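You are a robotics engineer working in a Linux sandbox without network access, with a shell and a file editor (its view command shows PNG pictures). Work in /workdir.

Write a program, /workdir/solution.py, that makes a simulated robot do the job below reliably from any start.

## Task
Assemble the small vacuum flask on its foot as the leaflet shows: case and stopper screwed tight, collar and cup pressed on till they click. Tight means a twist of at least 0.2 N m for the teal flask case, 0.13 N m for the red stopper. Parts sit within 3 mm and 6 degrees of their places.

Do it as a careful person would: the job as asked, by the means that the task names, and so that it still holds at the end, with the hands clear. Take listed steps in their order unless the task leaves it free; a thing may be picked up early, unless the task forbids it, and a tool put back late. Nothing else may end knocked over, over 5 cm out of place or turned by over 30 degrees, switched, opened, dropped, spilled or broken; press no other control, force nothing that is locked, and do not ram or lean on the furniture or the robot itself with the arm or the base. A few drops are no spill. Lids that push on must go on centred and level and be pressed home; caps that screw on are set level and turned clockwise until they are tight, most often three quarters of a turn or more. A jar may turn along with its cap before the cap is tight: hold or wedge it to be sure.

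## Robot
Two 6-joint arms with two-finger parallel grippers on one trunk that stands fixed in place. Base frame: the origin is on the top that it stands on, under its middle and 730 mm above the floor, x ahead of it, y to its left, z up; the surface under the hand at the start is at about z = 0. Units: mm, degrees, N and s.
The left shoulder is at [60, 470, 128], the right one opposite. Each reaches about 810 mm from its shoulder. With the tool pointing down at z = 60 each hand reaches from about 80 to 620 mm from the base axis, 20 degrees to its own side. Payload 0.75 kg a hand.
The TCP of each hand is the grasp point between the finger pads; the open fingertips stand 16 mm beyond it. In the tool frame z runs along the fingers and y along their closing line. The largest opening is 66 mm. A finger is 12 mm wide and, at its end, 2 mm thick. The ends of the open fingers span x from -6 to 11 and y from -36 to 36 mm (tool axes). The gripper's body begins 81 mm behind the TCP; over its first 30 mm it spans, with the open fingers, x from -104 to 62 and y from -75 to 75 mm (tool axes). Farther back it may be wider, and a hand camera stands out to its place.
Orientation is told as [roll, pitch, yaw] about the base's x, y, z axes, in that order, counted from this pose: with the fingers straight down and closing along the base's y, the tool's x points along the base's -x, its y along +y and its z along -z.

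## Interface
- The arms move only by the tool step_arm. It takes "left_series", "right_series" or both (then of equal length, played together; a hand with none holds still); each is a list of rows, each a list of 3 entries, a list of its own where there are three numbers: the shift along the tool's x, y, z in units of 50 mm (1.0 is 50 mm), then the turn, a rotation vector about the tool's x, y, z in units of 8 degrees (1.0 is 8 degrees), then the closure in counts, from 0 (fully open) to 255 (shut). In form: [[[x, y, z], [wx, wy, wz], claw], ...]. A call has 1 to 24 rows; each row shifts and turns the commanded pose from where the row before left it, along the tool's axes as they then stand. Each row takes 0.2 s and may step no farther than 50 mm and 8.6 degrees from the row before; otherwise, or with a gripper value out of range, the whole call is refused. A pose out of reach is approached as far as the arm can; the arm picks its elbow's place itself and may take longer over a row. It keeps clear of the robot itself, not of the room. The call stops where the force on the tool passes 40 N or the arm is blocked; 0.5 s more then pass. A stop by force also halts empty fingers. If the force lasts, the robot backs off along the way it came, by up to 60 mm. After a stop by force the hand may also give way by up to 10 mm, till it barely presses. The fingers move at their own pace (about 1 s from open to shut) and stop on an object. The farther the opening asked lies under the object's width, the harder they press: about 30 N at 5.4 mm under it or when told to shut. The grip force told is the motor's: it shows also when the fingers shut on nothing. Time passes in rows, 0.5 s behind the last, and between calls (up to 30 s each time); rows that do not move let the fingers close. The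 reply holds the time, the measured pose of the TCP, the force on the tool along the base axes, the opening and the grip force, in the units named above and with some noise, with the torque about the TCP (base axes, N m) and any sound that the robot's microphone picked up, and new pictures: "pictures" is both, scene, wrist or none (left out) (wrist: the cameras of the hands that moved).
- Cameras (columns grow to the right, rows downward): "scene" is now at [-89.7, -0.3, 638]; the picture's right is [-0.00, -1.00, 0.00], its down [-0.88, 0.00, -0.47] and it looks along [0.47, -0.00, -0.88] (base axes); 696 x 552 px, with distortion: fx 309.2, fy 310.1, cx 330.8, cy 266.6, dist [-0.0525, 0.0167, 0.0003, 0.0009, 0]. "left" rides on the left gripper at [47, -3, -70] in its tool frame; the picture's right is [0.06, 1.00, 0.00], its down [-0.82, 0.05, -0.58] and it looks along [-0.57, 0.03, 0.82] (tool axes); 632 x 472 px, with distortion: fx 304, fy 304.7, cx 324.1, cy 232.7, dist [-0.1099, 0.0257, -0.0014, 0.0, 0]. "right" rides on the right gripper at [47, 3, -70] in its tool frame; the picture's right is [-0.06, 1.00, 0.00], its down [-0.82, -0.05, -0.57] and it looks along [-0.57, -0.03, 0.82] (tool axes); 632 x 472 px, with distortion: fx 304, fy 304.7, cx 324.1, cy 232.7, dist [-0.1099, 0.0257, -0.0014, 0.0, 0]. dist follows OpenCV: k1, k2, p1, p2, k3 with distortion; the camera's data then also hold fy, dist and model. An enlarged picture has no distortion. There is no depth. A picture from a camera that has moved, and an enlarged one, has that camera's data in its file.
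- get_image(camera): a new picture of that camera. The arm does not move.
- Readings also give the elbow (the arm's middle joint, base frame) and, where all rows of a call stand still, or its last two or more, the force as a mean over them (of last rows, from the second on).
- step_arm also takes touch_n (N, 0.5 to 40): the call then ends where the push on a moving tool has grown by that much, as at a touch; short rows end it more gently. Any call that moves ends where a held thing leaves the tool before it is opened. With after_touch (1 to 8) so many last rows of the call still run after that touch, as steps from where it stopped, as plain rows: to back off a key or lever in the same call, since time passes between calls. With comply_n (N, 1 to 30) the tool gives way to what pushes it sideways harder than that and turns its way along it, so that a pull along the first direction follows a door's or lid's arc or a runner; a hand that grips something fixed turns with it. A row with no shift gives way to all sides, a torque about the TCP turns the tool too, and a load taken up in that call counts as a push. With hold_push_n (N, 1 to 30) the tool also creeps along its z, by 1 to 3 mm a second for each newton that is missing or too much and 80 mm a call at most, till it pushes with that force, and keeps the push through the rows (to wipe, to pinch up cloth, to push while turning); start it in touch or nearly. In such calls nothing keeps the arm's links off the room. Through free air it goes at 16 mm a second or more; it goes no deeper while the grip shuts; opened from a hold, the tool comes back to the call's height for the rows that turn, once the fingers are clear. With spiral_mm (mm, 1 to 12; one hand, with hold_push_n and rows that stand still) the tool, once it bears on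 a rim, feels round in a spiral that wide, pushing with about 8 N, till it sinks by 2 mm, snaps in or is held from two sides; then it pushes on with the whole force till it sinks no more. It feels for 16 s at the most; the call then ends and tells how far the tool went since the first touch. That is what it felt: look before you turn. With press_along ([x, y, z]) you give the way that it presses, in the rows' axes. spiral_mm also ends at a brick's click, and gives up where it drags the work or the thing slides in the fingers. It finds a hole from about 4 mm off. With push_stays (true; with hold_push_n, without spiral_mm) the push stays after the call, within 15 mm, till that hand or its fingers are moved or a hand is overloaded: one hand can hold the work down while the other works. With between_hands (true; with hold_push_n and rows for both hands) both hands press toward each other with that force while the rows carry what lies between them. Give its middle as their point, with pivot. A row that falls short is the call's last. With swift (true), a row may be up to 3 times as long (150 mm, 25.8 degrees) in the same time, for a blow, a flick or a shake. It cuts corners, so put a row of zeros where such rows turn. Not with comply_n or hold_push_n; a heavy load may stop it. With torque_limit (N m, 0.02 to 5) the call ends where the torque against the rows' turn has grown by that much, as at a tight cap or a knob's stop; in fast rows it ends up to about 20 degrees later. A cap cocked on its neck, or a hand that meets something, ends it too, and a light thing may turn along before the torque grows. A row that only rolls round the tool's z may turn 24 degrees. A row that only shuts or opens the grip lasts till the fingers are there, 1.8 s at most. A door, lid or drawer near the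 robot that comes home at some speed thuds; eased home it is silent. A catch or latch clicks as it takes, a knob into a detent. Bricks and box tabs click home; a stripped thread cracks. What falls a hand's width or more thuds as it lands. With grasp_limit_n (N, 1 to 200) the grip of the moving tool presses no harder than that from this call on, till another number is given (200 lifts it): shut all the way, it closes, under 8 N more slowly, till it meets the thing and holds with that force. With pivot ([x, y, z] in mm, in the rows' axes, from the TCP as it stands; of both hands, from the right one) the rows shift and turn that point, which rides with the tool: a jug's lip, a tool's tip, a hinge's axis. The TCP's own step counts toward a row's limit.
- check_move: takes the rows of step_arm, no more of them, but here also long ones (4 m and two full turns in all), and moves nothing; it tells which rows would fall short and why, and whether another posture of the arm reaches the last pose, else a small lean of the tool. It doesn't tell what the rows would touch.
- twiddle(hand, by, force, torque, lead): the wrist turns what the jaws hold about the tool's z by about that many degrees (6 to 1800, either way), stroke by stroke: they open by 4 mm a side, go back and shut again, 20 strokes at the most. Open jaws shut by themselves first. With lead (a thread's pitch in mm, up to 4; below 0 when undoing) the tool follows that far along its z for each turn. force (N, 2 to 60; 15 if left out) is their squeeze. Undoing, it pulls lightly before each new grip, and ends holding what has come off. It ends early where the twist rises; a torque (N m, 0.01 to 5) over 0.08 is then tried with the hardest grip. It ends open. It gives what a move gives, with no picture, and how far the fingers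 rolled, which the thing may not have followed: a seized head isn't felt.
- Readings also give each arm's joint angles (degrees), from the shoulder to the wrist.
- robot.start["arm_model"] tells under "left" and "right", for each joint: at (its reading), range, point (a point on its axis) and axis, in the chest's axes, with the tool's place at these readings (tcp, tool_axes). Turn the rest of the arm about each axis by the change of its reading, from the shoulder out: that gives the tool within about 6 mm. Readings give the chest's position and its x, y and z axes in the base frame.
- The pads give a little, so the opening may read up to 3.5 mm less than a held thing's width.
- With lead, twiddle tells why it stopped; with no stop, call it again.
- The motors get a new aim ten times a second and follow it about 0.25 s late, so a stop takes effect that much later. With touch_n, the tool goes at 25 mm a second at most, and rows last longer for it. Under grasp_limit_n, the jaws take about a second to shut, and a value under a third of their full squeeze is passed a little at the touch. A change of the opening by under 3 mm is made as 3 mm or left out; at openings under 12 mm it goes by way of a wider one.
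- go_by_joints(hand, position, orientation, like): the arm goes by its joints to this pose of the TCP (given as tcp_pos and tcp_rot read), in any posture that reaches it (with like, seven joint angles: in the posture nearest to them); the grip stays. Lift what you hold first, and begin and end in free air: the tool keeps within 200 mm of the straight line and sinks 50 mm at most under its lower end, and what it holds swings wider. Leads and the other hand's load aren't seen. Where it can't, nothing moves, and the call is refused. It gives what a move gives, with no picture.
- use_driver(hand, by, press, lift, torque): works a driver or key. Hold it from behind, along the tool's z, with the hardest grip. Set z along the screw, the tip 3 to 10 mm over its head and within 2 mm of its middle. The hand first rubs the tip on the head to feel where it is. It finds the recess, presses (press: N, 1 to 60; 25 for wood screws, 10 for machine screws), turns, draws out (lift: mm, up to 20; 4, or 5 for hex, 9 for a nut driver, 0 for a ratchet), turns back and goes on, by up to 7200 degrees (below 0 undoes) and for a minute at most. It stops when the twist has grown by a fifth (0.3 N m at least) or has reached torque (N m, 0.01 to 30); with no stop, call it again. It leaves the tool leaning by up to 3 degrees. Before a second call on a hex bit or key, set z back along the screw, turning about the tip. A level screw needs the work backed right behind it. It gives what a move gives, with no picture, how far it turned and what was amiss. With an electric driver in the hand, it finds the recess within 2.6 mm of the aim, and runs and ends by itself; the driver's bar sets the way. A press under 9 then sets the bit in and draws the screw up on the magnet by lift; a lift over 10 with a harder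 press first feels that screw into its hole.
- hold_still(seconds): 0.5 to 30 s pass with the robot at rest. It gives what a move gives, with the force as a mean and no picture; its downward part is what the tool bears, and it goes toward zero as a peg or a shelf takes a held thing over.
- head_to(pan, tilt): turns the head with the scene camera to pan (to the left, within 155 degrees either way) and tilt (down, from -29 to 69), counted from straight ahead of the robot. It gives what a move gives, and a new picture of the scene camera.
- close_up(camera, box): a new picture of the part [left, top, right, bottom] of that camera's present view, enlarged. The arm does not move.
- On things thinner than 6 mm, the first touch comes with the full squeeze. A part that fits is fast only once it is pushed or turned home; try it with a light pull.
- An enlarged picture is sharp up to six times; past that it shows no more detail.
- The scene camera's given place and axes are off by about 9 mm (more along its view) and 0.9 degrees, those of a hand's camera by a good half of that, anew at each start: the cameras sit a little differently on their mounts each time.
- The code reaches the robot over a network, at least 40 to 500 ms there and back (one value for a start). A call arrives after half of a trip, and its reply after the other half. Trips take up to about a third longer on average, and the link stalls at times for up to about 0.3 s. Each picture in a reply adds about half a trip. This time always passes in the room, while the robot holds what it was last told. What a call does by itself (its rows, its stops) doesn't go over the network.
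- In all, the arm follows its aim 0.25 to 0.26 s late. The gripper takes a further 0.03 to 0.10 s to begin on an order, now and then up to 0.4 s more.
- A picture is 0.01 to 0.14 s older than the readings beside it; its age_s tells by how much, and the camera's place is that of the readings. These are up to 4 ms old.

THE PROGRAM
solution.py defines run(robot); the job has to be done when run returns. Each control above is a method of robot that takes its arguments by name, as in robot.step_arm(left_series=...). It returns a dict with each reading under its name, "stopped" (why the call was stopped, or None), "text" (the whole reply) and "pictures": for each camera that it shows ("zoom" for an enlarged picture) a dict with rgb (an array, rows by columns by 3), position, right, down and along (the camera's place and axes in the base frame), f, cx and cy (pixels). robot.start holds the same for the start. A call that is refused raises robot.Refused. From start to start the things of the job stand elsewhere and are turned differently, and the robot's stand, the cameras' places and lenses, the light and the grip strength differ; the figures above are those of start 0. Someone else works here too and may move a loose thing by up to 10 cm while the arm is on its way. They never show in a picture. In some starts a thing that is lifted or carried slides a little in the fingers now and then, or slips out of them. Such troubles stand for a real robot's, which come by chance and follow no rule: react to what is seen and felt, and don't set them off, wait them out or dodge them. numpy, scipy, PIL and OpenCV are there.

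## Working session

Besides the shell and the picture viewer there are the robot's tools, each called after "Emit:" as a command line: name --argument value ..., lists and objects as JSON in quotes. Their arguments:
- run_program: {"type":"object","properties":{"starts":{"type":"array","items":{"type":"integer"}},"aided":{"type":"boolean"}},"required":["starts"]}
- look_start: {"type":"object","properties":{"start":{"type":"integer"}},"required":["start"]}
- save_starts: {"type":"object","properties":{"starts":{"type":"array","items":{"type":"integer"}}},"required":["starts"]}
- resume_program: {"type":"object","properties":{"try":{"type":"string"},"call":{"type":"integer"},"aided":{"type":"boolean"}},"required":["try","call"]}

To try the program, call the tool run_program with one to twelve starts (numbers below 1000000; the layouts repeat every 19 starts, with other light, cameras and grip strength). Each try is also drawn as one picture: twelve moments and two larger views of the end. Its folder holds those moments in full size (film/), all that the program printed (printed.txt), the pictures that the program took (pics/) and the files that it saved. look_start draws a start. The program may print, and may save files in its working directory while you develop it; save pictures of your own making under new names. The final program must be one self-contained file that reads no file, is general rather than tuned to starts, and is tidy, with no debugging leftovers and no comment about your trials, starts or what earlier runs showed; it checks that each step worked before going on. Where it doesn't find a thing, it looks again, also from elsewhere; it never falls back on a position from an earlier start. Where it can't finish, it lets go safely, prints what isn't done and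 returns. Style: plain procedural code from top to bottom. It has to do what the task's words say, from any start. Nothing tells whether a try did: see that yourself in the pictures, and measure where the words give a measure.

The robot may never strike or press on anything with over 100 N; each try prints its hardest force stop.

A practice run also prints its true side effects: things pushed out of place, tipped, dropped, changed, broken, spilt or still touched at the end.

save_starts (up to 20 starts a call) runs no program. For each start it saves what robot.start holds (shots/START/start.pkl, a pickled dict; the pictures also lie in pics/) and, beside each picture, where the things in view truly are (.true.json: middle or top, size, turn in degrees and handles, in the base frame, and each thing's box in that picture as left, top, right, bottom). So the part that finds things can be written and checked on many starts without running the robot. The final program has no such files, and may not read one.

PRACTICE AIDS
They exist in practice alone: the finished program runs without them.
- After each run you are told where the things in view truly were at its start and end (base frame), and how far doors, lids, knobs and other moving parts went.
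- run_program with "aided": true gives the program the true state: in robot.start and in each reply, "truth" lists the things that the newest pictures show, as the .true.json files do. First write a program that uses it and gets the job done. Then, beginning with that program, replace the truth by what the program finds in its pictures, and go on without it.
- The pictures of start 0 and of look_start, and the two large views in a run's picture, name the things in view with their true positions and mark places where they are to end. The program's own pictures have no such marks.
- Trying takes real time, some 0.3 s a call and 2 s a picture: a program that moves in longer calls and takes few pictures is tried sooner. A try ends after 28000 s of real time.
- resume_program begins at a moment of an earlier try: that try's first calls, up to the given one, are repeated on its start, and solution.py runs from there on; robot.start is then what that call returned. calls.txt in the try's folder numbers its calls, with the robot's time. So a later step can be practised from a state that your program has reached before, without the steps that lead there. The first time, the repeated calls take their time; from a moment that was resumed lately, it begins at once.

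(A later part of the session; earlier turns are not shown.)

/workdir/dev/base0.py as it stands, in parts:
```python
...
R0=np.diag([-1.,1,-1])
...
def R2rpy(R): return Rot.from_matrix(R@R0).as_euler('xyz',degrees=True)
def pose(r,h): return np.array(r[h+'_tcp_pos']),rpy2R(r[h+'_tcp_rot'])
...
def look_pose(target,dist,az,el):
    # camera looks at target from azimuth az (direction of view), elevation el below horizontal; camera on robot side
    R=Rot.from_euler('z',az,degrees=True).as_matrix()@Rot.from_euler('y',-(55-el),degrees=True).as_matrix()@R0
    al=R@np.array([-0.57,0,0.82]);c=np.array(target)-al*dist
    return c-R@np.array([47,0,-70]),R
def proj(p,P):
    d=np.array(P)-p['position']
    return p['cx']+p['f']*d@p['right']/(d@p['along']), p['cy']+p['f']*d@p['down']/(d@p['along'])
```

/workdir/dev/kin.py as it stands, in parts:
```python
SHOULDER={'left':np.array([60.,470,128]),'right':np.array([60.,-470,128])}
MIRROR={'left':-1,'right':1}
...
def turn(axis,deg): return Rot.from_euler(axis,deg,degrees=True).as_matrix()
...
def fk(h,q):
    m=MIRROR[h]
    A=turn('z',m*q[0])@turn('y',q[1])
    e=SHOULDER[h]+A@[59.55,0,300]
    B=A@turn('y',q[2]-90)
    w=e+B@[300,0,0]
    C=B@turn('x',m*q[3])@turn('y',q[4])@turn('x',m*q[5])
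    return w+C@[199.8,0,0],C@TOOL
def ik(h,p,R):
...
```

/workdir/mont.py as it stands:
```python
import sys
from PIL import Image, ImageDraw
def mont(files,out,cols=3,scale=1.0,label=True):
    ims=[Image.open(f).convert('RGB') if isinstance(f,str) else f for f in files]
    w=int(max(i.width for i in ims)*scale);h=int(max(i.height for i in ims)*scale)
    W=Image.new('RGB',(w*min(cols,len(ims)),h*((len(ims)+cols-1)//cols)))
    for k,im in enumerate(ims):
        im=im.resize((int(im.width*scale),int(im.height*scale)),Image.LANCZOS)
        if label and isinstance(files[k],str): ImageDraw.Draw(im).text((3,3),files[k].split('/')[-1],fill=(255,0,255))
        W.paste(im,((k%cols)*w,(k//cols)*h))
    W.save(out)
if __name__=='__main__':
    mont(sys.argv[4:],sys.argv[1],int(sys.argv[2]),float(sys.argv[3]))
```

View /tmp/a.png

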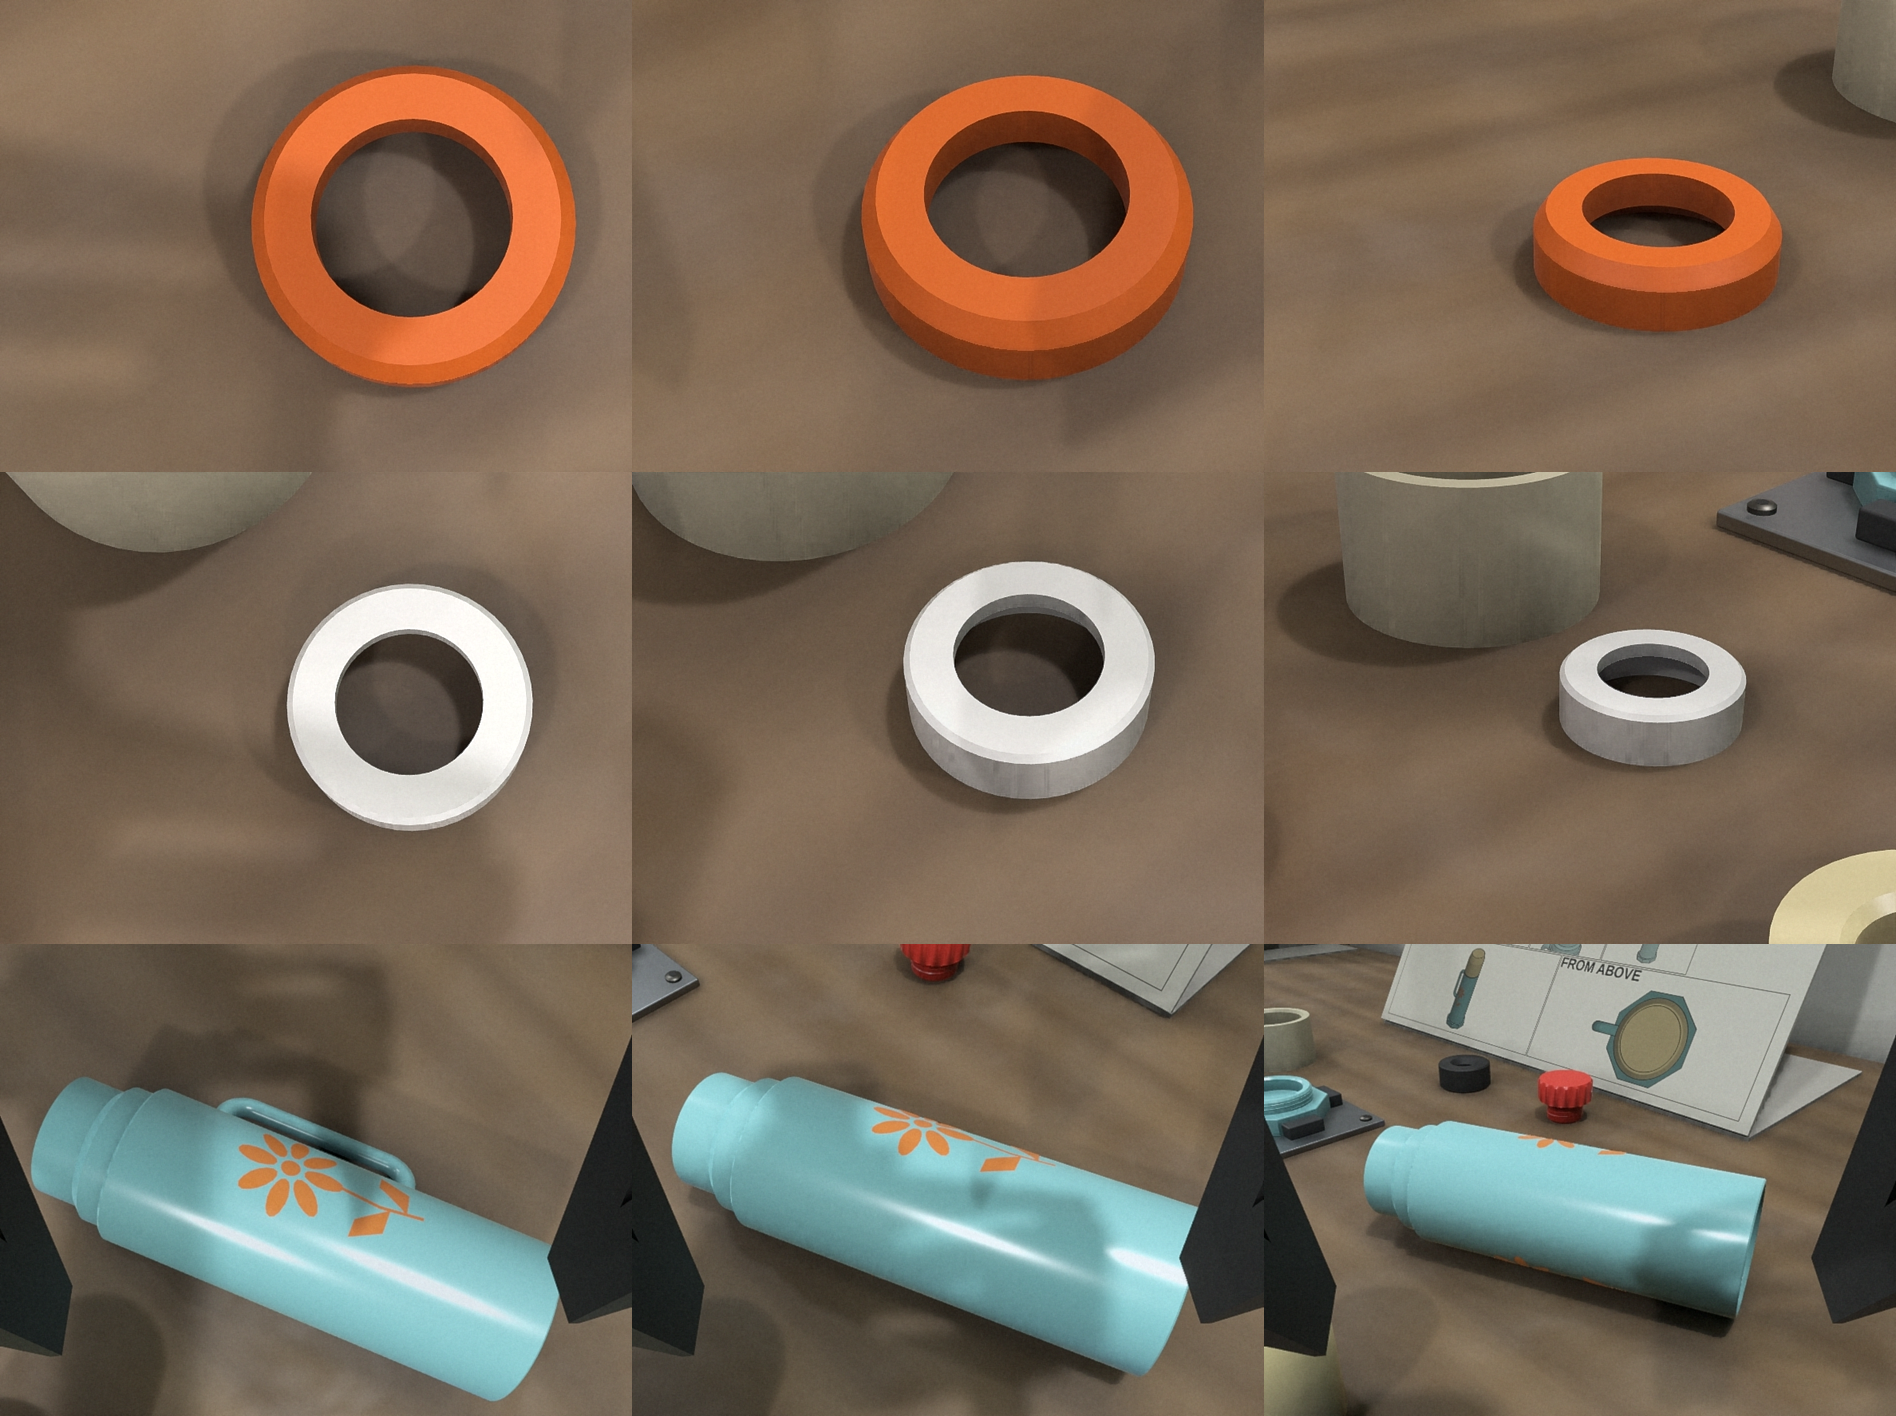

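```bash
cd /workdir; cat > dev/vis0.py <<'EOF'
def cam_axes(c): return np.array([c['right'],c['down'],c['along']])
def project(c,P):
    d=(np.asarray(P,float)-c['position'])@cam_axes(c).T
    x=d[...,:2]/np.maximum(d[...,2:],1e-3)
    if 'dist' in c:
        r2=np.minimum((x*x).sum(-1,keepdims=True),3);x=x*(1+c['dist'][0]*r2+c['dist'][1]*r2*r2)
    return x*[c['f'],c.get('fy',c['f'])]+[c['cx'],c['cy']]
def hidden(profile,P,eye,margin=0.4):
    a=np.asarray(profile,float);b=np.roll(a,-1,0);d=eye-P;L=np.linalg.norm(d,axis=1)[:,None];d=d/L
    px,py,pz=P.T[:,:,None];dx,dy,dz=d.T[:,:,None]
    flat=np.abs(b[:,1]-a[:,1])<1e-6
    out=np.zeros(len(P),bool)
    with np.errstate(all='ignore'):
        t=(a[flat,1]-pz)/dz;r=np.hypot(px+t*dx,py+t*dy)
        out|=((t>margin)&((r-a[flat,0])*(r-b[flat,0])<0)).any(1)
        a,b=a[~flat],b[~flat];k=(b[:,0]-a[:,0])/(b[:,1]-a[:,1]);r0=a[:,0]+k*(pz-a[:,1])
        A=dx*dx+dy*dy-(k*dz)**2;B=px*dx+py*dy-r0*k*dz;C=px*px+py*py-r0*r0;D=np.sqrt(B*B-A*C)
        for t in((-B-D)/A,(-B+D)/A):
            z=pz+t*dz;out|=((t>margin)&(t<L)&((z-a[:,1])*(z-b[:,1])<0)).any(1)
    return out
def outline(profile,eye,gap=2.0):
    """returns points, tangents, and (vertex index, next weight, phi)"""
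    a=np.asarray(profile,float);b=np.roll(a,-1,0);t=b-a;ln=np.linalg.norm(t,axis=1);t=t/ln[:,None]
    n=np.c_[t[:,1],-t[:,0]];rho=np.hypot(eye[0],eye[1]);ph0=np.arctan2(eye[1],eye[0])
    P=[];T=[];N=[];I=[]
    for i,(r,z) in enumerate(a):
        if r>0.5:
            ph=np.linspace(0,2*np.pi,max(12,int(2*np.pi*r/gap)),endpoint=False)
            f0,f1=[m[0]*(rho*np.cos(ph-ph0)-r)+m[1]*(eye[2]-z)>0 for m in(n[i-1],n[i])]
            ph=ph[(f0!=f1)|(f0&(n[i-1]@n[i]<0.88))];c,s=np.cos(ph),np.sin(ph);m=n[i-1]+n[i];m=m/np.linalg.norm(m)
            P.append(np.c_[r*c,r*s,z+0*c]);T.append(np.c_[-s,c,0*c]);N.append(np.c_[m[0]*c,m[0]*s,m[1]+0*c]);I.append(np.c_[i+0*c,0*c,ph])
        if n[i,0]>0.05 and rho>1e-6:
            cs=(r-n[i,1]*(eye[2]-z)/n[i,0])/rho
            if abs(cs)<1:
                k=max(1,int(ln[i]/gap*1.5));u=(np.arange(k)+.5)/k;rz=a[i]+u[:,None]*(b[i]-a[i])
                for ph in(ph0+np.arccos(cs),ph0-np.arccos(cs)):
                    c,s=np.cos(ph),np.sin(ph)
                    P.append(np.c_[rz[:,0]*c,rz[:,0]*s,rz[:,1]]);T.append(np.tile([t[i,0]*c,t[i,0]*s,t[i,1]],(k,1)));N.append(np.tile([n[i,0]*c,n[i,0]*s,n[i,1]],(k,1)));I.append(np.c_[i+0*u,u,ph+0*u])
    P,T,N,I=map(np.vstack,(P,T,N,I))
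    ok=~hidden(profile,P+0.15*N,eye,0.01)
    return P[ok],T[ok],I[ok]
def prep(c,sigma=1.0):
    im=np.sqrt(c['rgb'].astype(np.float32)+8)*16
    return cv2.GaussianBlur(im,(0,0),sigma)
def search(im,uv,nrm,w):
    s=np.arange(-w-2,w+3,dtype=np.float32);tg=nrm[:,::-1]*[1,-1]
    prof=0
    for o in(-3,-1.5,0,1.5,3):
        q=(uv+o*tg)[:,None]+s[None,:,None]*nrm[:,None]
        prof=prof+cv2.remap(im,q[...,0].astype(np.float32),q[...,1].astype(np.float32),cv2.INTER_LINEAR,borderMode=cv2.BORDER_REPLICATE)/5
    g=np.linalg.norm(prof[:,2:]-prof[:,:-2],axis=2)/2
    mid=g[:,1:-1];peak=(mid>=g[:,:-2])&(mid>g[:,2:])
    sc=np.where(peak,np.minimum(mid,6)*np.exp(-(s[2:-2]/w)**2),0);j=sc.argmax(1);i=np.arange(len(uv))
    l,m,r=g[i,j],g[i,j+1],g[i,j+2]
    return s[2:-2][j]+np.clip(0.5*(l-r)/(l-2*m+r-1e-9),-.5,.5),np.where(sc[i,j]>0,m,0)
def edge_map(im):
    gx=cv2.Sobel(im,cv2.CV_32F,1,0,ksize=3)/8;gy=cv2.Sobel(im,cv2.CV_32F,0,1,ksize=3)/8
    a=(gx*gx-gy*gy).sum(2);b=(2*gx*gy).sum(2);m=np.hypot(a,b)+1e-6;w=m/(m+9)
    return a/m*w,b/m*w
def best_shift(im,uv,nrm,reach,blur=2):
    A,B=[cv2.GaussianBlur(x,(0,0),blur) for x in edge_map(im)]
    A,B=[np.pad(x,reach) for x in(A,B)];H,W=im.shape[:2];S=np.zeros((2*reach+1,)*2,np.float32)
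    for (u,v),(a,b) in zip(np.round(uv).astype(int),nrm):
        if 0<=u<W and 0<=v<H: S+=(a*a-b*b)*A[v:v+2*reach+1,u:u+2*reach+1]+2*a*b*B[v:v+2*reach+1,u:u+2*reach+1]
    j,i=np.unravel_index(S.argmax(),S.shape);return np.array([i,j])-reach,S.max()/len(uv)
def img_edges(c,P,T):
    uv=project(c,P);t=project(c,P+0.1*T)-uv;t/=np.linalg.norm(t,axis=1)[:,None]+1e-12
    return uv,t[:,::-1]*[1,-1]
EOF
cat dev/base0.py dev/kin.py dev/vis0.py > lib0.py
cat > meas.py <<'EOF'
from lib0 import *
from scipy.optimize import least_squares
from PIL import Image
from mont import mont
import sys
PROF=dict(
cushion=[(6.5,0),(20,0),(20,18),(19,19),(11,19),(6.5,15)],
ring=[(21,0),(25.5,0),(25.5,9),(23,13),(15.5,13),(15.5,5.5)],
seal=[(15.5,0),(19,0),(19,10),(18,11),(11.2,11),(11.2,8),(15.5,8)],
collar=[(11.5,0),(17,0),(17,11),(22,11),(24.5,21),(13.5,21),(11.5,19)],
stopper=[(0,0),(11,0),(11,13),(18.5,13),(18.5,28),(17,29),(0,29)],
cup=[(27,0),(29.5,0),(29.5,44),(24,58),(0,58),(0,55),(22,55),(27,44)],
foot=[(0,16),(26,16),(26,25),(25,26),(22.5,26),(21,24.5),(21,16.5),(0,16.5)],
case=[(27,0),(29.5,0),(29.5,148),(26.5,148),(26.5,159),(22,161),(22,176),(18,176),(18,160),(24,150),(27,146)],
liner=[(0,0),(2,0),(4,6),(4,15),(15,15),(21,17.5),(23.5,24),(23.5,118),(21,125),(14,130),(14,151),(11,151),(11,130),(0,130)])
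def objpose(n,t):
    c=np.array(t['centre'],float)
    if t['tilt']==0: return np.array([c[0],c[1],0]),np.eye(3)
    y=t['yaw'];ax=turn('z',y)@np.array([0,-1.,0]);R=np.c_[np.cross([0,0,1],ax),[0,0,1],ax];R[:,0]=np.cross(R[:,1],R[:,2])
    c[2]=23.5 if n=='liner' else 29.5
    if n=='case': c[:2]+=10*(turn('z',y)@[1,0,0])[:2]
    return c-ax*(75.5 if n=='liner' else 88),R
def movecam(c,x):
    R=Rot.from_rotvec(x[3:],degrees=True).as_matrix();d=dict(c);d['position']=c['position']+x[:3]
    for k in('right','down','along'):d[k]=R@c[k]
    return d
def run(n,views,free,prof=None):
    prof=np.array(prof or PROF[n],float);X=[];ims=[]
    for c,(p,R) in views:
        im=prep(c);ims.append(im);best=None
        for dd in(-16,-8,0,8,16):
          for ro in((-5,-2.5,0,2.5,5) if n in('liner','case') else (0,)):
            x=np.r_[c['along']*dd,c['along']*ro];cc=movecam(c,x)
            P,T,I=outline(prof,R.T@(cc['position']-p),3);uv,nr=img_edges(cc,P@R.T+p,T@R.T)
            sh,sc=best_shift(im,uv,nr,130)
            if best is None or sc>best[0]: best=(sc,x+np.r_[0,0,0,np.degrees((sh[1]*c['right']-sh[0]*c['down'])/c['f'])*.8],sh,dd,x)
        sc,x,sh,dd,x0=best
        u0=project(movecam(c,x0),p)+sh
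        w=least_squares(lambda w:project(movecam(c,x0+np.r_[0,0,0,w[0]*c['right']+w[1]*c['down']]),p)-u0,[0,0]).x
        X.append(x0+np.r_[0,0,0,w[0]*c['right']+w[1]*c['down']])
    X=np.array(X);p0=prof.copy();d=np.zeros(len(free))
    def mk(d):
        pr=p0.copy()
        for v,f in zip(d,free):
            for i in f[1:]: pr[i,'rz'.index(f[0])]+=v
        return pr
    for it,w in enumerate((12,8,8,6,6,4,4,3,3,3)):
        obs=[];prof=mk(d)
        for (c,(p,R)),x,im in zip(views,X,ims):
            cc=movecam(c,x);P,T,I=outline(prof,R.T@(cc['position']-p),2);uv,nr=img_edges(cc,P@R.T+p,T@R.T)
            o,g=search(im,uv,nr,w);ok=(g>1.5)&(uv>4).all(1)&(uv<[im.shape[1]-4,im.shape[0]-4]).all(1)
            obs.append((I[ok],nr[ok],(uv+o[:,None]*nr)[ok]))
        def res(v):
            pr=mk(v[:len(d)]);out=[v[:len(d)]*(0.3 if it>1 else 10)]
            for (c,(p,R)),x,(I,nr,q) in zip(views,v[len(d):].reshape(-1,6),obs):
                i=I[:,0].astype(int);rz=pr[i]+I[:,1:2]*(pr[(i+1)%len(pr)]-pr[i])
                P=np.c_[rz[:,0]*np.cos(I[:,2]),rz[:,0]*np.sin(I[:,2]),rz[:,1]]
                out+=[((project(movecam(c,x),P@R.T+p)-q)*nr).sum(1),x/[10,10,10,4,4,4]]
            return np.concatenate(out)
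        s=least_squares(res,np.r_[d,X.ravel()],loss='cauchy',f_scale=w/4,max_nfev=15);d=s.x[:len(d)];X=s.x[len(d):].reshape(-1,6)
    prof=mk(d);print(n,[tuple(np.round(v,2).tolist()) for v in prof],'med',np.median(abs(s.fun)));out=[]
    for (c,(p,R)),x in zip(views,X):
        cc=movecam(c,x);P,T,I=outline(prof,R.T@(cc['position']-p),2);uv=project(cc,P@R.T+p);im=c['rgb'].copy()
        for u in uv: cv2.circle(im,tuple(np.round(u).astype(int)),1,(0,255,0),-1)
        out.append(Image.fromarray(im[::-1,::-1]))
    print(X)
    return out
if __name__=='__main__':
    L=pickle.load(open('runs/005_start3/log.pkl','rb'))+pickle.load(open('runs/005_start15/log.pkl','rb'))
    FREE=dict(cushion=[('z',2),('r',3),('r',4),('r',5,0),('z',5),('z',3,4)],ring=[('z',2),('r',3),('r',4,5),('z',5),('z',3,4)],seal=[('z',2),('r',3),('r',4,5),('z',5,6),('r',0,6),('z',3,4)],
      collar=[('r',1,2),('z',2,3),('r',3),('r',5),('r',6,0),('z',6),('z',4,5)],stopper=[('r',1,2),('z',2,3),('r',5),('z',4),('z',5,6)],cup=[('z',2),('r',3),('z',3,4)],foot=[('z',2),('r',3),('r',4),('r',5,6),('z',5),('z',6,7)],
      case=[('z',2,3),('r',3,4),('z',4),('z',5),('r',5,6),('z',6,7)])
    out=[]
    for n in sys.argv[1:]:
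        V=[(z,objpose(n,t)) for m,h,el,r,z,t in L if m==n and not r['stopped']]
        o=run(n,V,FREE[n]);out+=[o[0],o[-2],o[-1]]
    mont(out,'/tmp/a.png',3,1)
EOF
time python3 meas.py cushion ring seal collar | grep -v '^ \[\|^\[\['; python3 meas.py stopper cup foot case
```

```text
cushion [(6.91, 0.0), (20.0, 0.0), (20.0, 16.44), (19.01, 17.53), (10.96, 17.53), (6.91, 13.49)] med 0.08998739958833847
ring [(21.0, 0.0), (25.5, 0.0), (25.5, 8.87), (22.91, 12.91), (15.56, 12.91), (15.56, 5.08)] med 0.08568200566022484
seal [(17.65, 0.0), (19.0, 0.0), (19.0, 10.49), (18.77, 11.3), (11.5, 11.3), (11.5, 8.43), (17.65, 8.43)] med 0.3591561989156604
collar [(12.89, 0.0), (16.06, 0.0), (16.06, 10.72), (22.98, 10.72), (24.5, 20.73), (14.93, 20.73), (12.89, 18.73)] med 0.09012697470086113
stopper [(0.0, 0.0), (12.07, 0.0), (12.07, 12.87), (18.5, 12.87), (18.5, 27.27), (17.48, 28.37), (0.0, 28.37)] med 0.5848923065149437
[[ -5.85   1.52 -15.99   2.54  -2.78   1.26]
 [ -0.22   4.05 -16.37   1.59  -3.08   2.61]
 [  1.04   9.11   2.91  -0.45   0.31   0.07]
 [ -4.18  -5.22  -1.33   3.73  -1.02   0.46]
 [ -4.88  -4.03  -7.19   2.85  -2.47   1.51]]
cup [(27.0, 0.0), (29.5, 0.0), (29.5, 40.51), (23.96, 57.55), (0.0, 57.55), (0.0, 55.0), (22.0, 55.0), (27.0, 44.0)] med 0.1197863647129925
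[[-3.4   4.05  4.96 -1.02  1.57  0.36]
 [-3.86  8.59 -8.97 -0.29 -1.12  1.67]
 [ 0.09  4.91  3.58  0.43 -0.45  0.22]
 [-1.23  4.29  5.09  0.01 -0.79  1.02]
 [-1.76  1.2   5.62 -0.25 -1.34  1.66]]
foot [(0.0, 16.0), (26.0, 16.0), (26.0, 25.99), (26.01, 26.0), (22.76, 26.0), (21.57, 24.58), (21.57, 16.32), (0.0, 16.32)] med 0.1892257563287993
[[-1.21 15.81  6.78 -3.08 -0.04 -0.57]
 [-5.5   5.24  9.95  1.36 -0.61 -0.43]
 [-0.28 13.3   6.87  0.63  0.99 -2.04]
 [ 2.49 -7.07  3.45  2.87 -2.64 -0.04]
 [ 2.56  0.66  6.81  1.43 -1.61  0.78]
 [-1.52  4.38  7.2   1.1  -0.82  0.2 ]]
case [(27.0, 0.0), (29.5, 0.0), (29.5, 146.97), (25.93, 146.97), (25.93, 156.76), (22.43, 157.0), (22.43, 175.66), (18.0, 175.66), (18.0, 160.0), (24.0, 150.0), (27.0, 146.0)] med 0.12048151792553534
[[ -0.84   5.97 -10.79   0.18   0.02   2.22]
 [  1.96   7.97  -6.9   -0.56  -0.68   2.66]
 [  4.34   8.61  -1.75  -1.24  -1.56   2.58]
 [  3.07   3.17   4.15   0.43  -0.03   1.4 ]
 [ -0.56  -0.03   4.     0.38  -1.13   1.93]
 [ -1.8   -1.82   3.13  -0.09  -1.7    2.08]]
real	0m11.377s
user	0m16.962s
sys	0m0.380s
```

View /tmp/a.png

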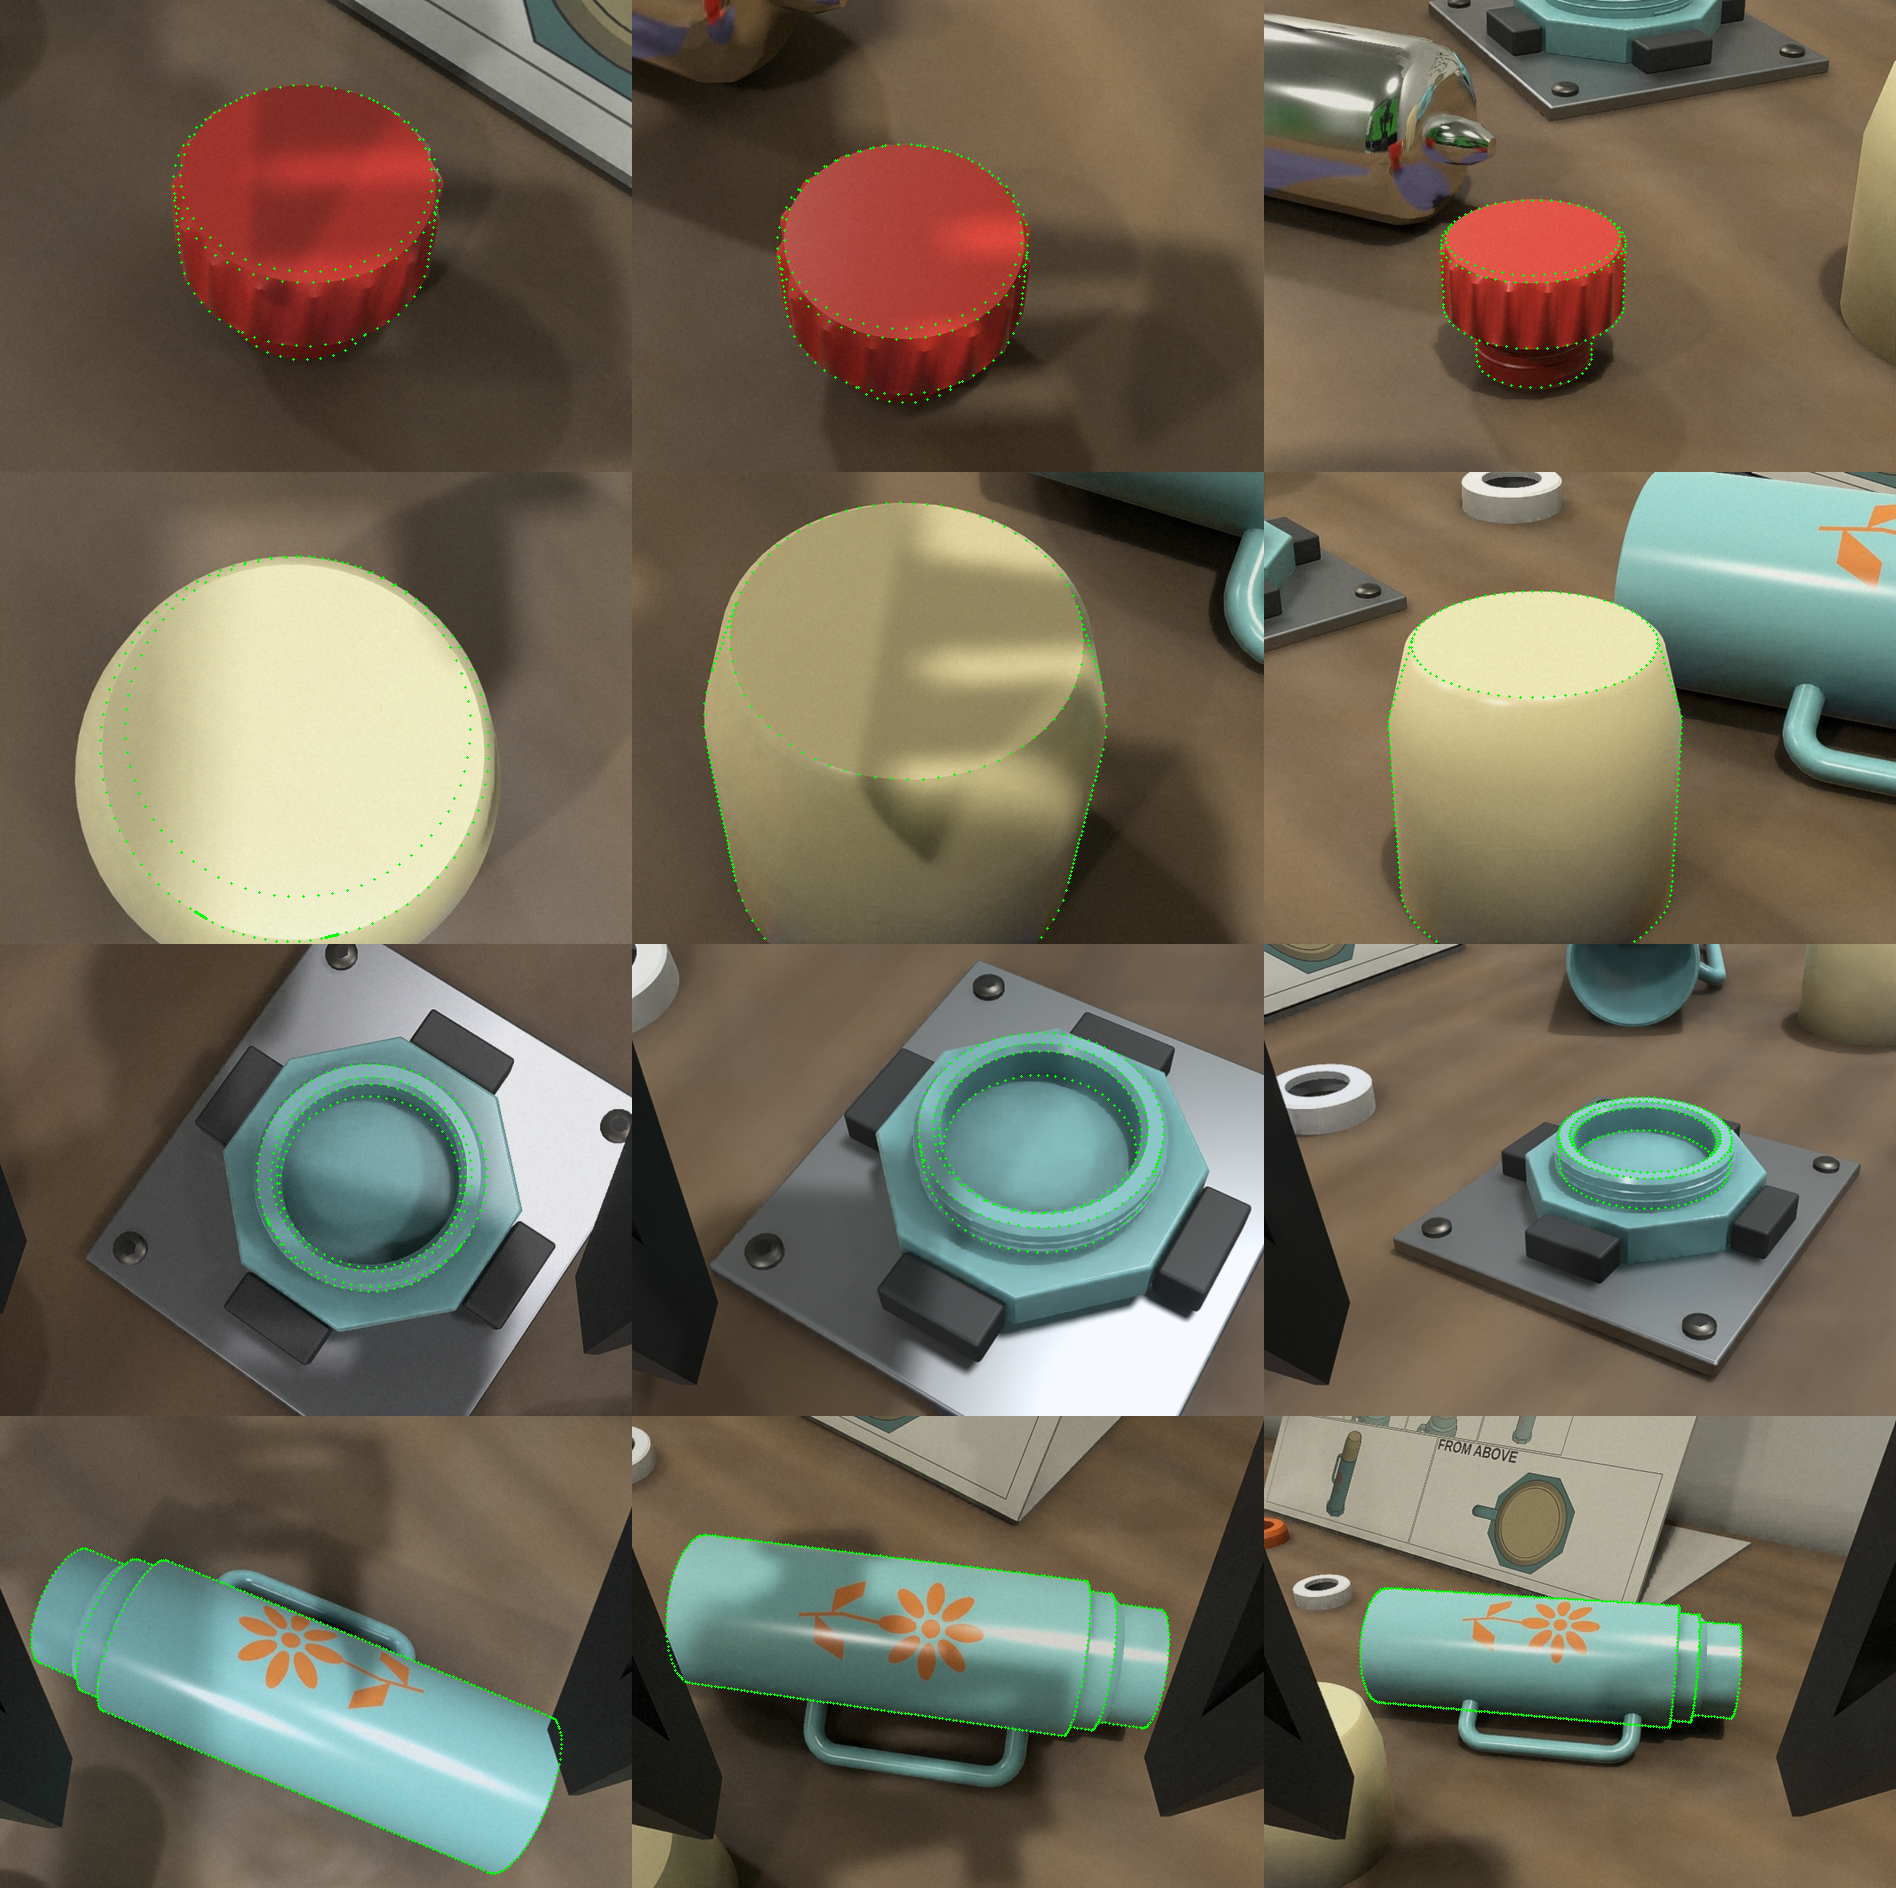

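```bash
cd /workdir; cat > plate.py <<'EOF'
from meas import *
def prism(poly,z0,z1): return (np.array(poly,float),z0,z1)
def box(x0,x1,y0,y1): return [(x0,y0),(x1,y0),(x1,y1),(x0,y1)]
def solids(v):
    a,b,zo,ro,ci,co,cl,cz,zp=v[:9]
    oc=[(ro/np.cos(np.pi/8)*np.cos(t),ro/np.cos(np.pi/8)*np.sin(t)) for t in np.pi/8+np.arange(8)*np.pi/4]
    return [prism(box(-a,a,-b,b),0,zp),prism(oc,zp,zo),prism(box(ci,co,-cl,cl),zp,cz),prism(box(-co,-ci,-cl,cl),zp,cz),prism(box(-cl,cl,ci,co),zp,cz),prism(box(-cl,cl,-co,-ci),zp,cz)]
def pts(v,K=8):
    P=[];T=[];ID=[]
    for j,(poly,z0,z1) in enumerate(solids(v)):
        for p,q in zip(poly,np.roll(poly,-1,0)):
            k=K*(4 if j==0 else 1);u=(np.arange(k)+1)/(k+1);xy=p+u[:,None]*(q-p)
            P.append(np.c_[xy,z1+0*u]);T.append(np.tile(np.r_[q-p,0]/np.linalg.norm(q-p),(k,1)))
    ph=np.linspace(0,2*np.pi,60,endpoint=False)
    for r,z in((v[9],v[10]),(v[11],v[10]),(v[12],v[13])):
        P.append(np.c_[r*np.cos(ph),r*np.sin(ph),z+0*ph]);T.append(np.c_[-np.sin(ph),np.cos(ph),0*ph])
    return np.vstack(P),np.vstack(T)
def vis(v,P,eye):
    ok=~hidden([(v[12],v[2]),(v[9],v[2]),(v[9],v[10]),(v[11],v[10]),(v[12],v[13])],P+[0,0,.2],eye,.01)
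    d=eye-P;d/=np.linalg.norm(d,axis=1)[:,None]
    for t in np.arange(.7,40,1.):
        Q=P+t*d
        for poly,z0,z1 in solids(v)[1:]:
            e=np.roll(poly,-1,0)-poly;w=Q[:,None,:2]-poly
            ok&=~((e[:,0]*w[...,1]-e[:,1]*w[...,0]>0).all(1)&(Q[:,2]<z1))
    return ok
V0=np.array([52,60,16,33,33.5,46,13,15,5,26,26,22.8,21.5,24.6])
def fitplate(views,v0,free=True,its=(20,14,10,8,6,4,3,3),X=None):
    ims=[prep(c) for c,p in views];v=v0.copy()
    if X is None:
      X=[]
      for (c,p),im in zip(views,ims):
        best=None
        for dd in(-10,0,10):
          for ro in(-3,0,3):
            x=np.r_[c['along']*dd,c['along']*ro];cc=movecam(c,x);P,T=pts(v,4);ok=vis(v,P,cc['position']-p);uv,nr=img_edges(cc,P[ok]+p,T[ok]);sh,sc=best_shift(im,uv,nr,int(c['f']*.1))
            if best is None or sc>best[0]: best=(sc,sh,x)
        sc,sh,x0=best;u0=project(movecam(c,x0),p)+sh
        w=least_squares(lambda w:project(movecam(c,x0+np.r_[0,0,0,w[0]*c['right']+w[1]*c['down']]),p)-u0,[0,0]).x
        X.append(x0+np.r_[0,0,0,w[0]*c['right']+w[1]*c['down']])
    X=np.array(X);nf=len(v) if free else 0
    sig=np.array([5,5,2,.001,2,3,2,2,.001,1,1,1,1,1])
    for w in its:
        obs=[]
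        for (c,p),x,im in zip(views,X,ims):
            cc=movecam(c,x);P,T=pts(v);ok=vis(v,P,cc['position']-p);uv,nr=img_edges(cc,P+p,T);o,g=search(im,uv,nr,w)
            ok&=(g>1.5)&(uv>4).all(1)&(uv<[im.shape[1]-4,im.shape[0]-4]).all(1);obs.append((ok,nr[ok],(uv+o[:,None]*nr)[ok]))
        def res(u):
            vv=u[:nf] if free else v;P=pts(vv)[0];out=[(vv-v0)/sig]
            for (c,p),x,(ok,nr,q) in zip(views,u[nf:].reshape(-1,6),obs): out+=[((project(movecam(c,x),P[ok]+p)-q)*nr).sum(1),x/[10,10,10,4,4,4]]
            return np.concatenate(out)
        s=least_squares(res,np.r_[v[:nf],X.ravel()],loss='cauchy',f_scale=w/4,max_nfev=12);X=s.x[nf:].reshape(-1,6)
        if free:v=s.x[:nf]
    return v,X,np.median(abs(s.fun))
if __name__=='__main__':
    L=pickle.load(open('runs/005_start3/log.pkl','rb'))+pickle.load(open('runs/005_start15/log.pkl','rb'))
    views=[(z,np.array([300,30,0.])) for m,h,el,r,z,t in L if m=='foot']
    v,X,m=fitplate(views,V0);v,X,m=fitplate(views,v,X=X);print(v,m);print(X);out=[]
    for (c,p),x in zip(views,X):
        cc=movecam(c,x);P,T=pts(v);ok=vis(v,P,cc['position']-p);im=c['rgb'].copy()
        for u in project(cc,P[ok]+p): cv2.circle(im,tuple(np.round(u).astype(int)),1,(0,255,0),-1)
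        out.append(Image.fromarray(im[::-1,::-1]))
    mont(out[:3],'/tmp/a.png',3,1)
EOF
python3 plate.py
```

```text
[49.82 54.97 17.36 33.   33.16 44.08 11.92 14.25  5.   24.91 26.73 21.82 20.63 25.4 ] 0.17917459841036049
[[-9.54 -2.42  6.11  1.73 -1.88  3.04]
 [-7.37 -1.55  4.21  1.22 -0.57  2.21]
 [-6.99 -1.92  2.25  0.57  0.94  1.23]
 [ 3.48 -2.13  0.46  1.33 -2.13  0.82]
 [ 6.53 -2.27  1.28  1.28 -1.58 -0.19]
 [ 6.3  -2.45  2.76  1.13 -0.92 -0.78]]
```

View /tmp/a.png

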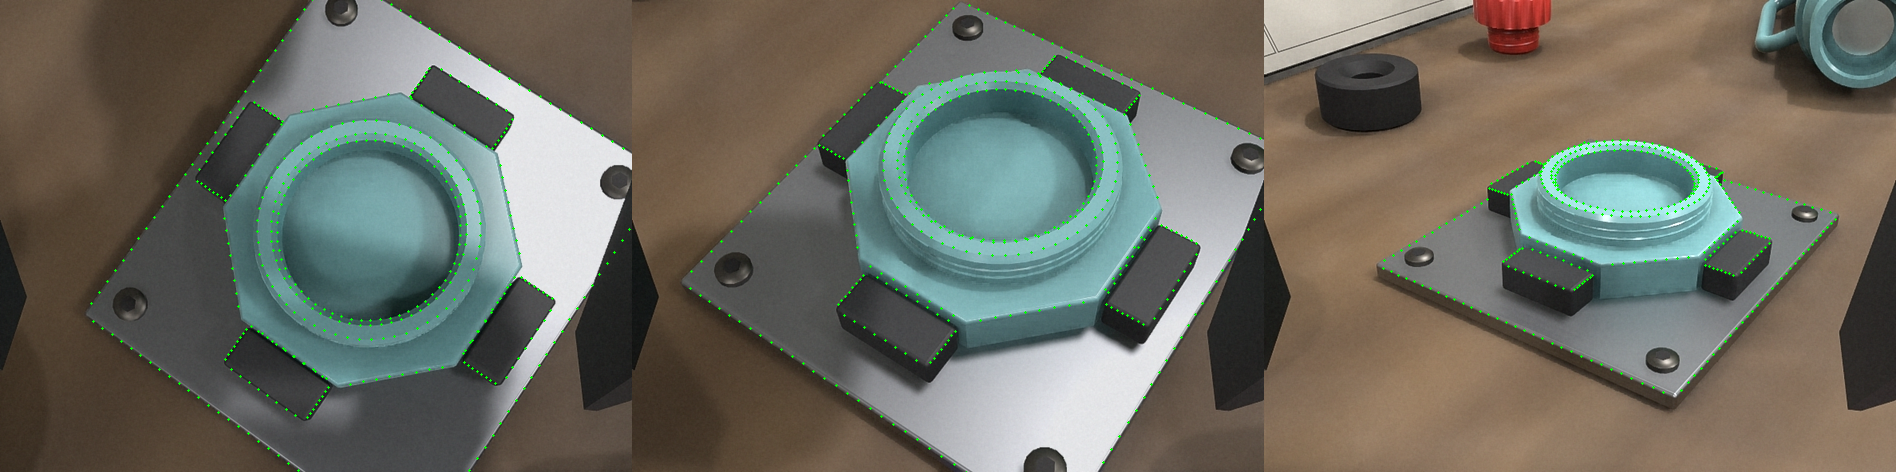

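```bash
cd /workdir; cat dev/base0.py dev/kin.py > solution.py; cat >> solution.py <<'EOF'
def run(robot):
    s=robot.start
    T={t['name'].split()[-1]:t for t in s['truth']}
    log=[];F=np.array(T['foot']['centre'])
    def goq(h,q):
        p,R=fk(h,q)
        try: return robot.go_by_joints(hand=h,position=list(p),orientation=list(R2rpy(R)),like=list(np.insert(q,2,0)))
        except robot.Refused as e: print('refused',q,e)
    park={'left':np.array([250,480,280.]),'right':np.array([250,-480,280.])}
    for h in park: goq(h,ik(h,park[h],R0)[0])
    def shot(h,r,tag,qc):
        p,R=pose(r,h);m=MIRROR[h]
        c=dict(position=p+R@[47,3*m,-70],right=R@[-.06*m,1,0],down=R@[-.82,-.05*m,-.57],along=R@[-.57,-.03*m,.82],f=304,cx=324,cy=233)
        cx,cy=proj(c,F);k=304*95/np.linalg.norm(F-c['position'])+10
        z=robot.close_up(camera=h,box=[max(0,cx-k),max(0,cy-k*.75),min(632,cx+k),min(472,cy+k*.75)])
        log.append((tag,h,qc,{k:v for k,v in r.items() if k not in('truth',)},z['pictures']['zoom'],F))
    h='left'
    d=F[:2]-SHOULDER[h][:2];az=np.degrees(np.arctan2(d[1],d[0]))
    for el in (55,35):
        p,R=look_pose(F,240,az,el);q0=ik(h,p,R)[0]
        for j in range(6):
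            for sg in (1,-1):
                q=q0.copy();q[j]+=sg*4;goq(h,q);r=goq(h,q0);r=robot.hold_still(seconds=1);shot(h,r,('back',el,j,sg),q0)
    for el,da,dist in [(55,a,240) for a in(30,60,90,135,170,-30,-60,-90,-135)]+[(70,0,240),(70,30,240),(70,-30,240),(25,0,300),(35,30,260),(35,-30,260),(35,60,260),(55,0,180),(55,0,320),(45,0,380)]:
        p,R=look_pose(F,dist,az+da,el);q=ik(h,p,R)
        if not q or q[0][1]<-30: continue
        r=goq(h,q[0])
        if r: r=robot.hold_still(seconds=1);shot(h,r,('pose',el,da,dist),q[0])
    pickle.dump(log,open('log.pkl','wb'))
EOF
```

```text
(no output)
```

Emit:
run_program --starts '[0,16]' --aided true

```text
start 0: the program ran to its end; ended at 168 s after 146 calls; force stops 0; side effects: none; picture: runs/006_start0/film.png
truly, at the start (base frame, mm): black liner cushion middle [226.0, 178.0, 10.0], turned -175.0 degrees; silvered glass liner middle [260.0, 303.0, 24.0], turned 67.0 degrees; orange shoulder ring middle [93.0, 129.0, 7.0], turned -72.0 degrees; white mouth seal middle [108.0, 38.0, 6.0], turned -49.0 degrees; teal flask case middle [379.0, -123.0, 24.0], turned -6.0 degrees; cream pouring collar middle [251.0, -195.0, 11.0], turned -10.0 degrees; red stopper middle [420.0, 24.0, 15.0], turned -72.0 degrees; cream cup middle [272.0, -320.0, 29.0], turned -162.0 degrees; flask foot middle [250.0, 30.0, 16.0], turned -90.0 degrees; flask leaflet middle [575.0, -8.0, 133.0], turned -89.0 degrees
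truly, at the end (base frame, mm): black liner cushion middle [226.0, 178.0, 10.0], turned -175.0 degrees; silvered glass liner middle [260.0, 303.0, 24.0], turned 67.0 degrees; orange shoulder ring middle [93.0, 129.0, 7.0], turned -72.0 degrees; white mouth seal middle [108.0, 38.0, 6.0], turned -49.0 degrees; teal flask case middle [379.0, -123.0, 24.0], turned -6.0 degrees; cream pouring collar middle [251.0, -195.0, 11.0], turned -10.0 degrees; red stopper middle [420.0, 24.0, 15.0], turned -72.0 degrees; cream cup middle [272.0, -320.0, 29.0], turned -162.0 degrees; flask foot middle [250.0, 30.0, 16.0], turned -90.0 degrees
refused [ 77.26  26.88  68.11  -0.    85.01 100.61] it found no way there; nothing moved
refused [ 86.42  -3.31 118.4  -19.03  53.23  59.68] it found no way there; nothing moved
refused [ 92.89  14.55  94.86 -21.22  70.52  93.39] it found no way there; nothing moved

start 16: the program ran to its end; ended at 168 s after 145 calls; force stops 0; side effects: none; picture: runs/006_start16/film.png
truly, at the start (base frame, mm): black liner cushion middle [179.0, -15.0, 10.0], turned 92.0 degrees; silvered glass liner middle [63.0, 121.0, 24.0], turned -115.0 degrees; orange shoulder ring middle [221.0, 293.0, 7.0], turned 73.0 degrees; white mouth seal middle [361.0, 315.0, 6.0], turned -137.0 degrees; teal flask case middle [369.0, -68.0, 24.0], turned 138.0 degrees; cream pouring collar middle [317.0, -234.0, 11.0], turned 53.0 degrees; red stopper middle [208.0, -104.0, 15.0], turned 133.0 degrees; cream cup middle [396.0, 121.0, 29.0], turned -7.0 degrees; flask foot middle [250.0, 80.0, 16.0], turned -90.0 degrees; flask leaflet middle [565.0, 97.0, 133.0], turned -90.0 degrees
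truly, at the end (base frame, mm): black liner cushion middle [179.0, -15.0, 10.0], turned 92.0 degrees; silvered glass liner middle [63.0, 121.0, 24.0], turned -115.0 degrees; orange shoulder ring middle [221.0, 293.0, 7.0], turned 73.0 degrees; white mouth seal middle [361.0, 315.0, 6.0], turned -137.0 degrees; teal flask case middle [369.0, -68.0, 24.0], turned 138.0 degrees; cream pouring collar middle [317.0, -234.0, 11.0], turned 53.0 degrees; red stopper middle [208.0, -104.0, 15.0], turned 133.0 degrees; cream cup middle [396.0, 121.0, 29.0], turned -7.0 degrees; flask foot middle [250.0, 80.0, 16.0], turned -90.0 degrees; flask leaflet middle [565.0, 97.0, 133.0], turned -90.0 degrees
refused [ 87.05 -11.   126.71 -19.84  53.63  63.38] it found no way there; nothing moved
refused [ 93.34   7.5  104.82 -21.51  68.86  97.36] it found no way there; nothing moved
```

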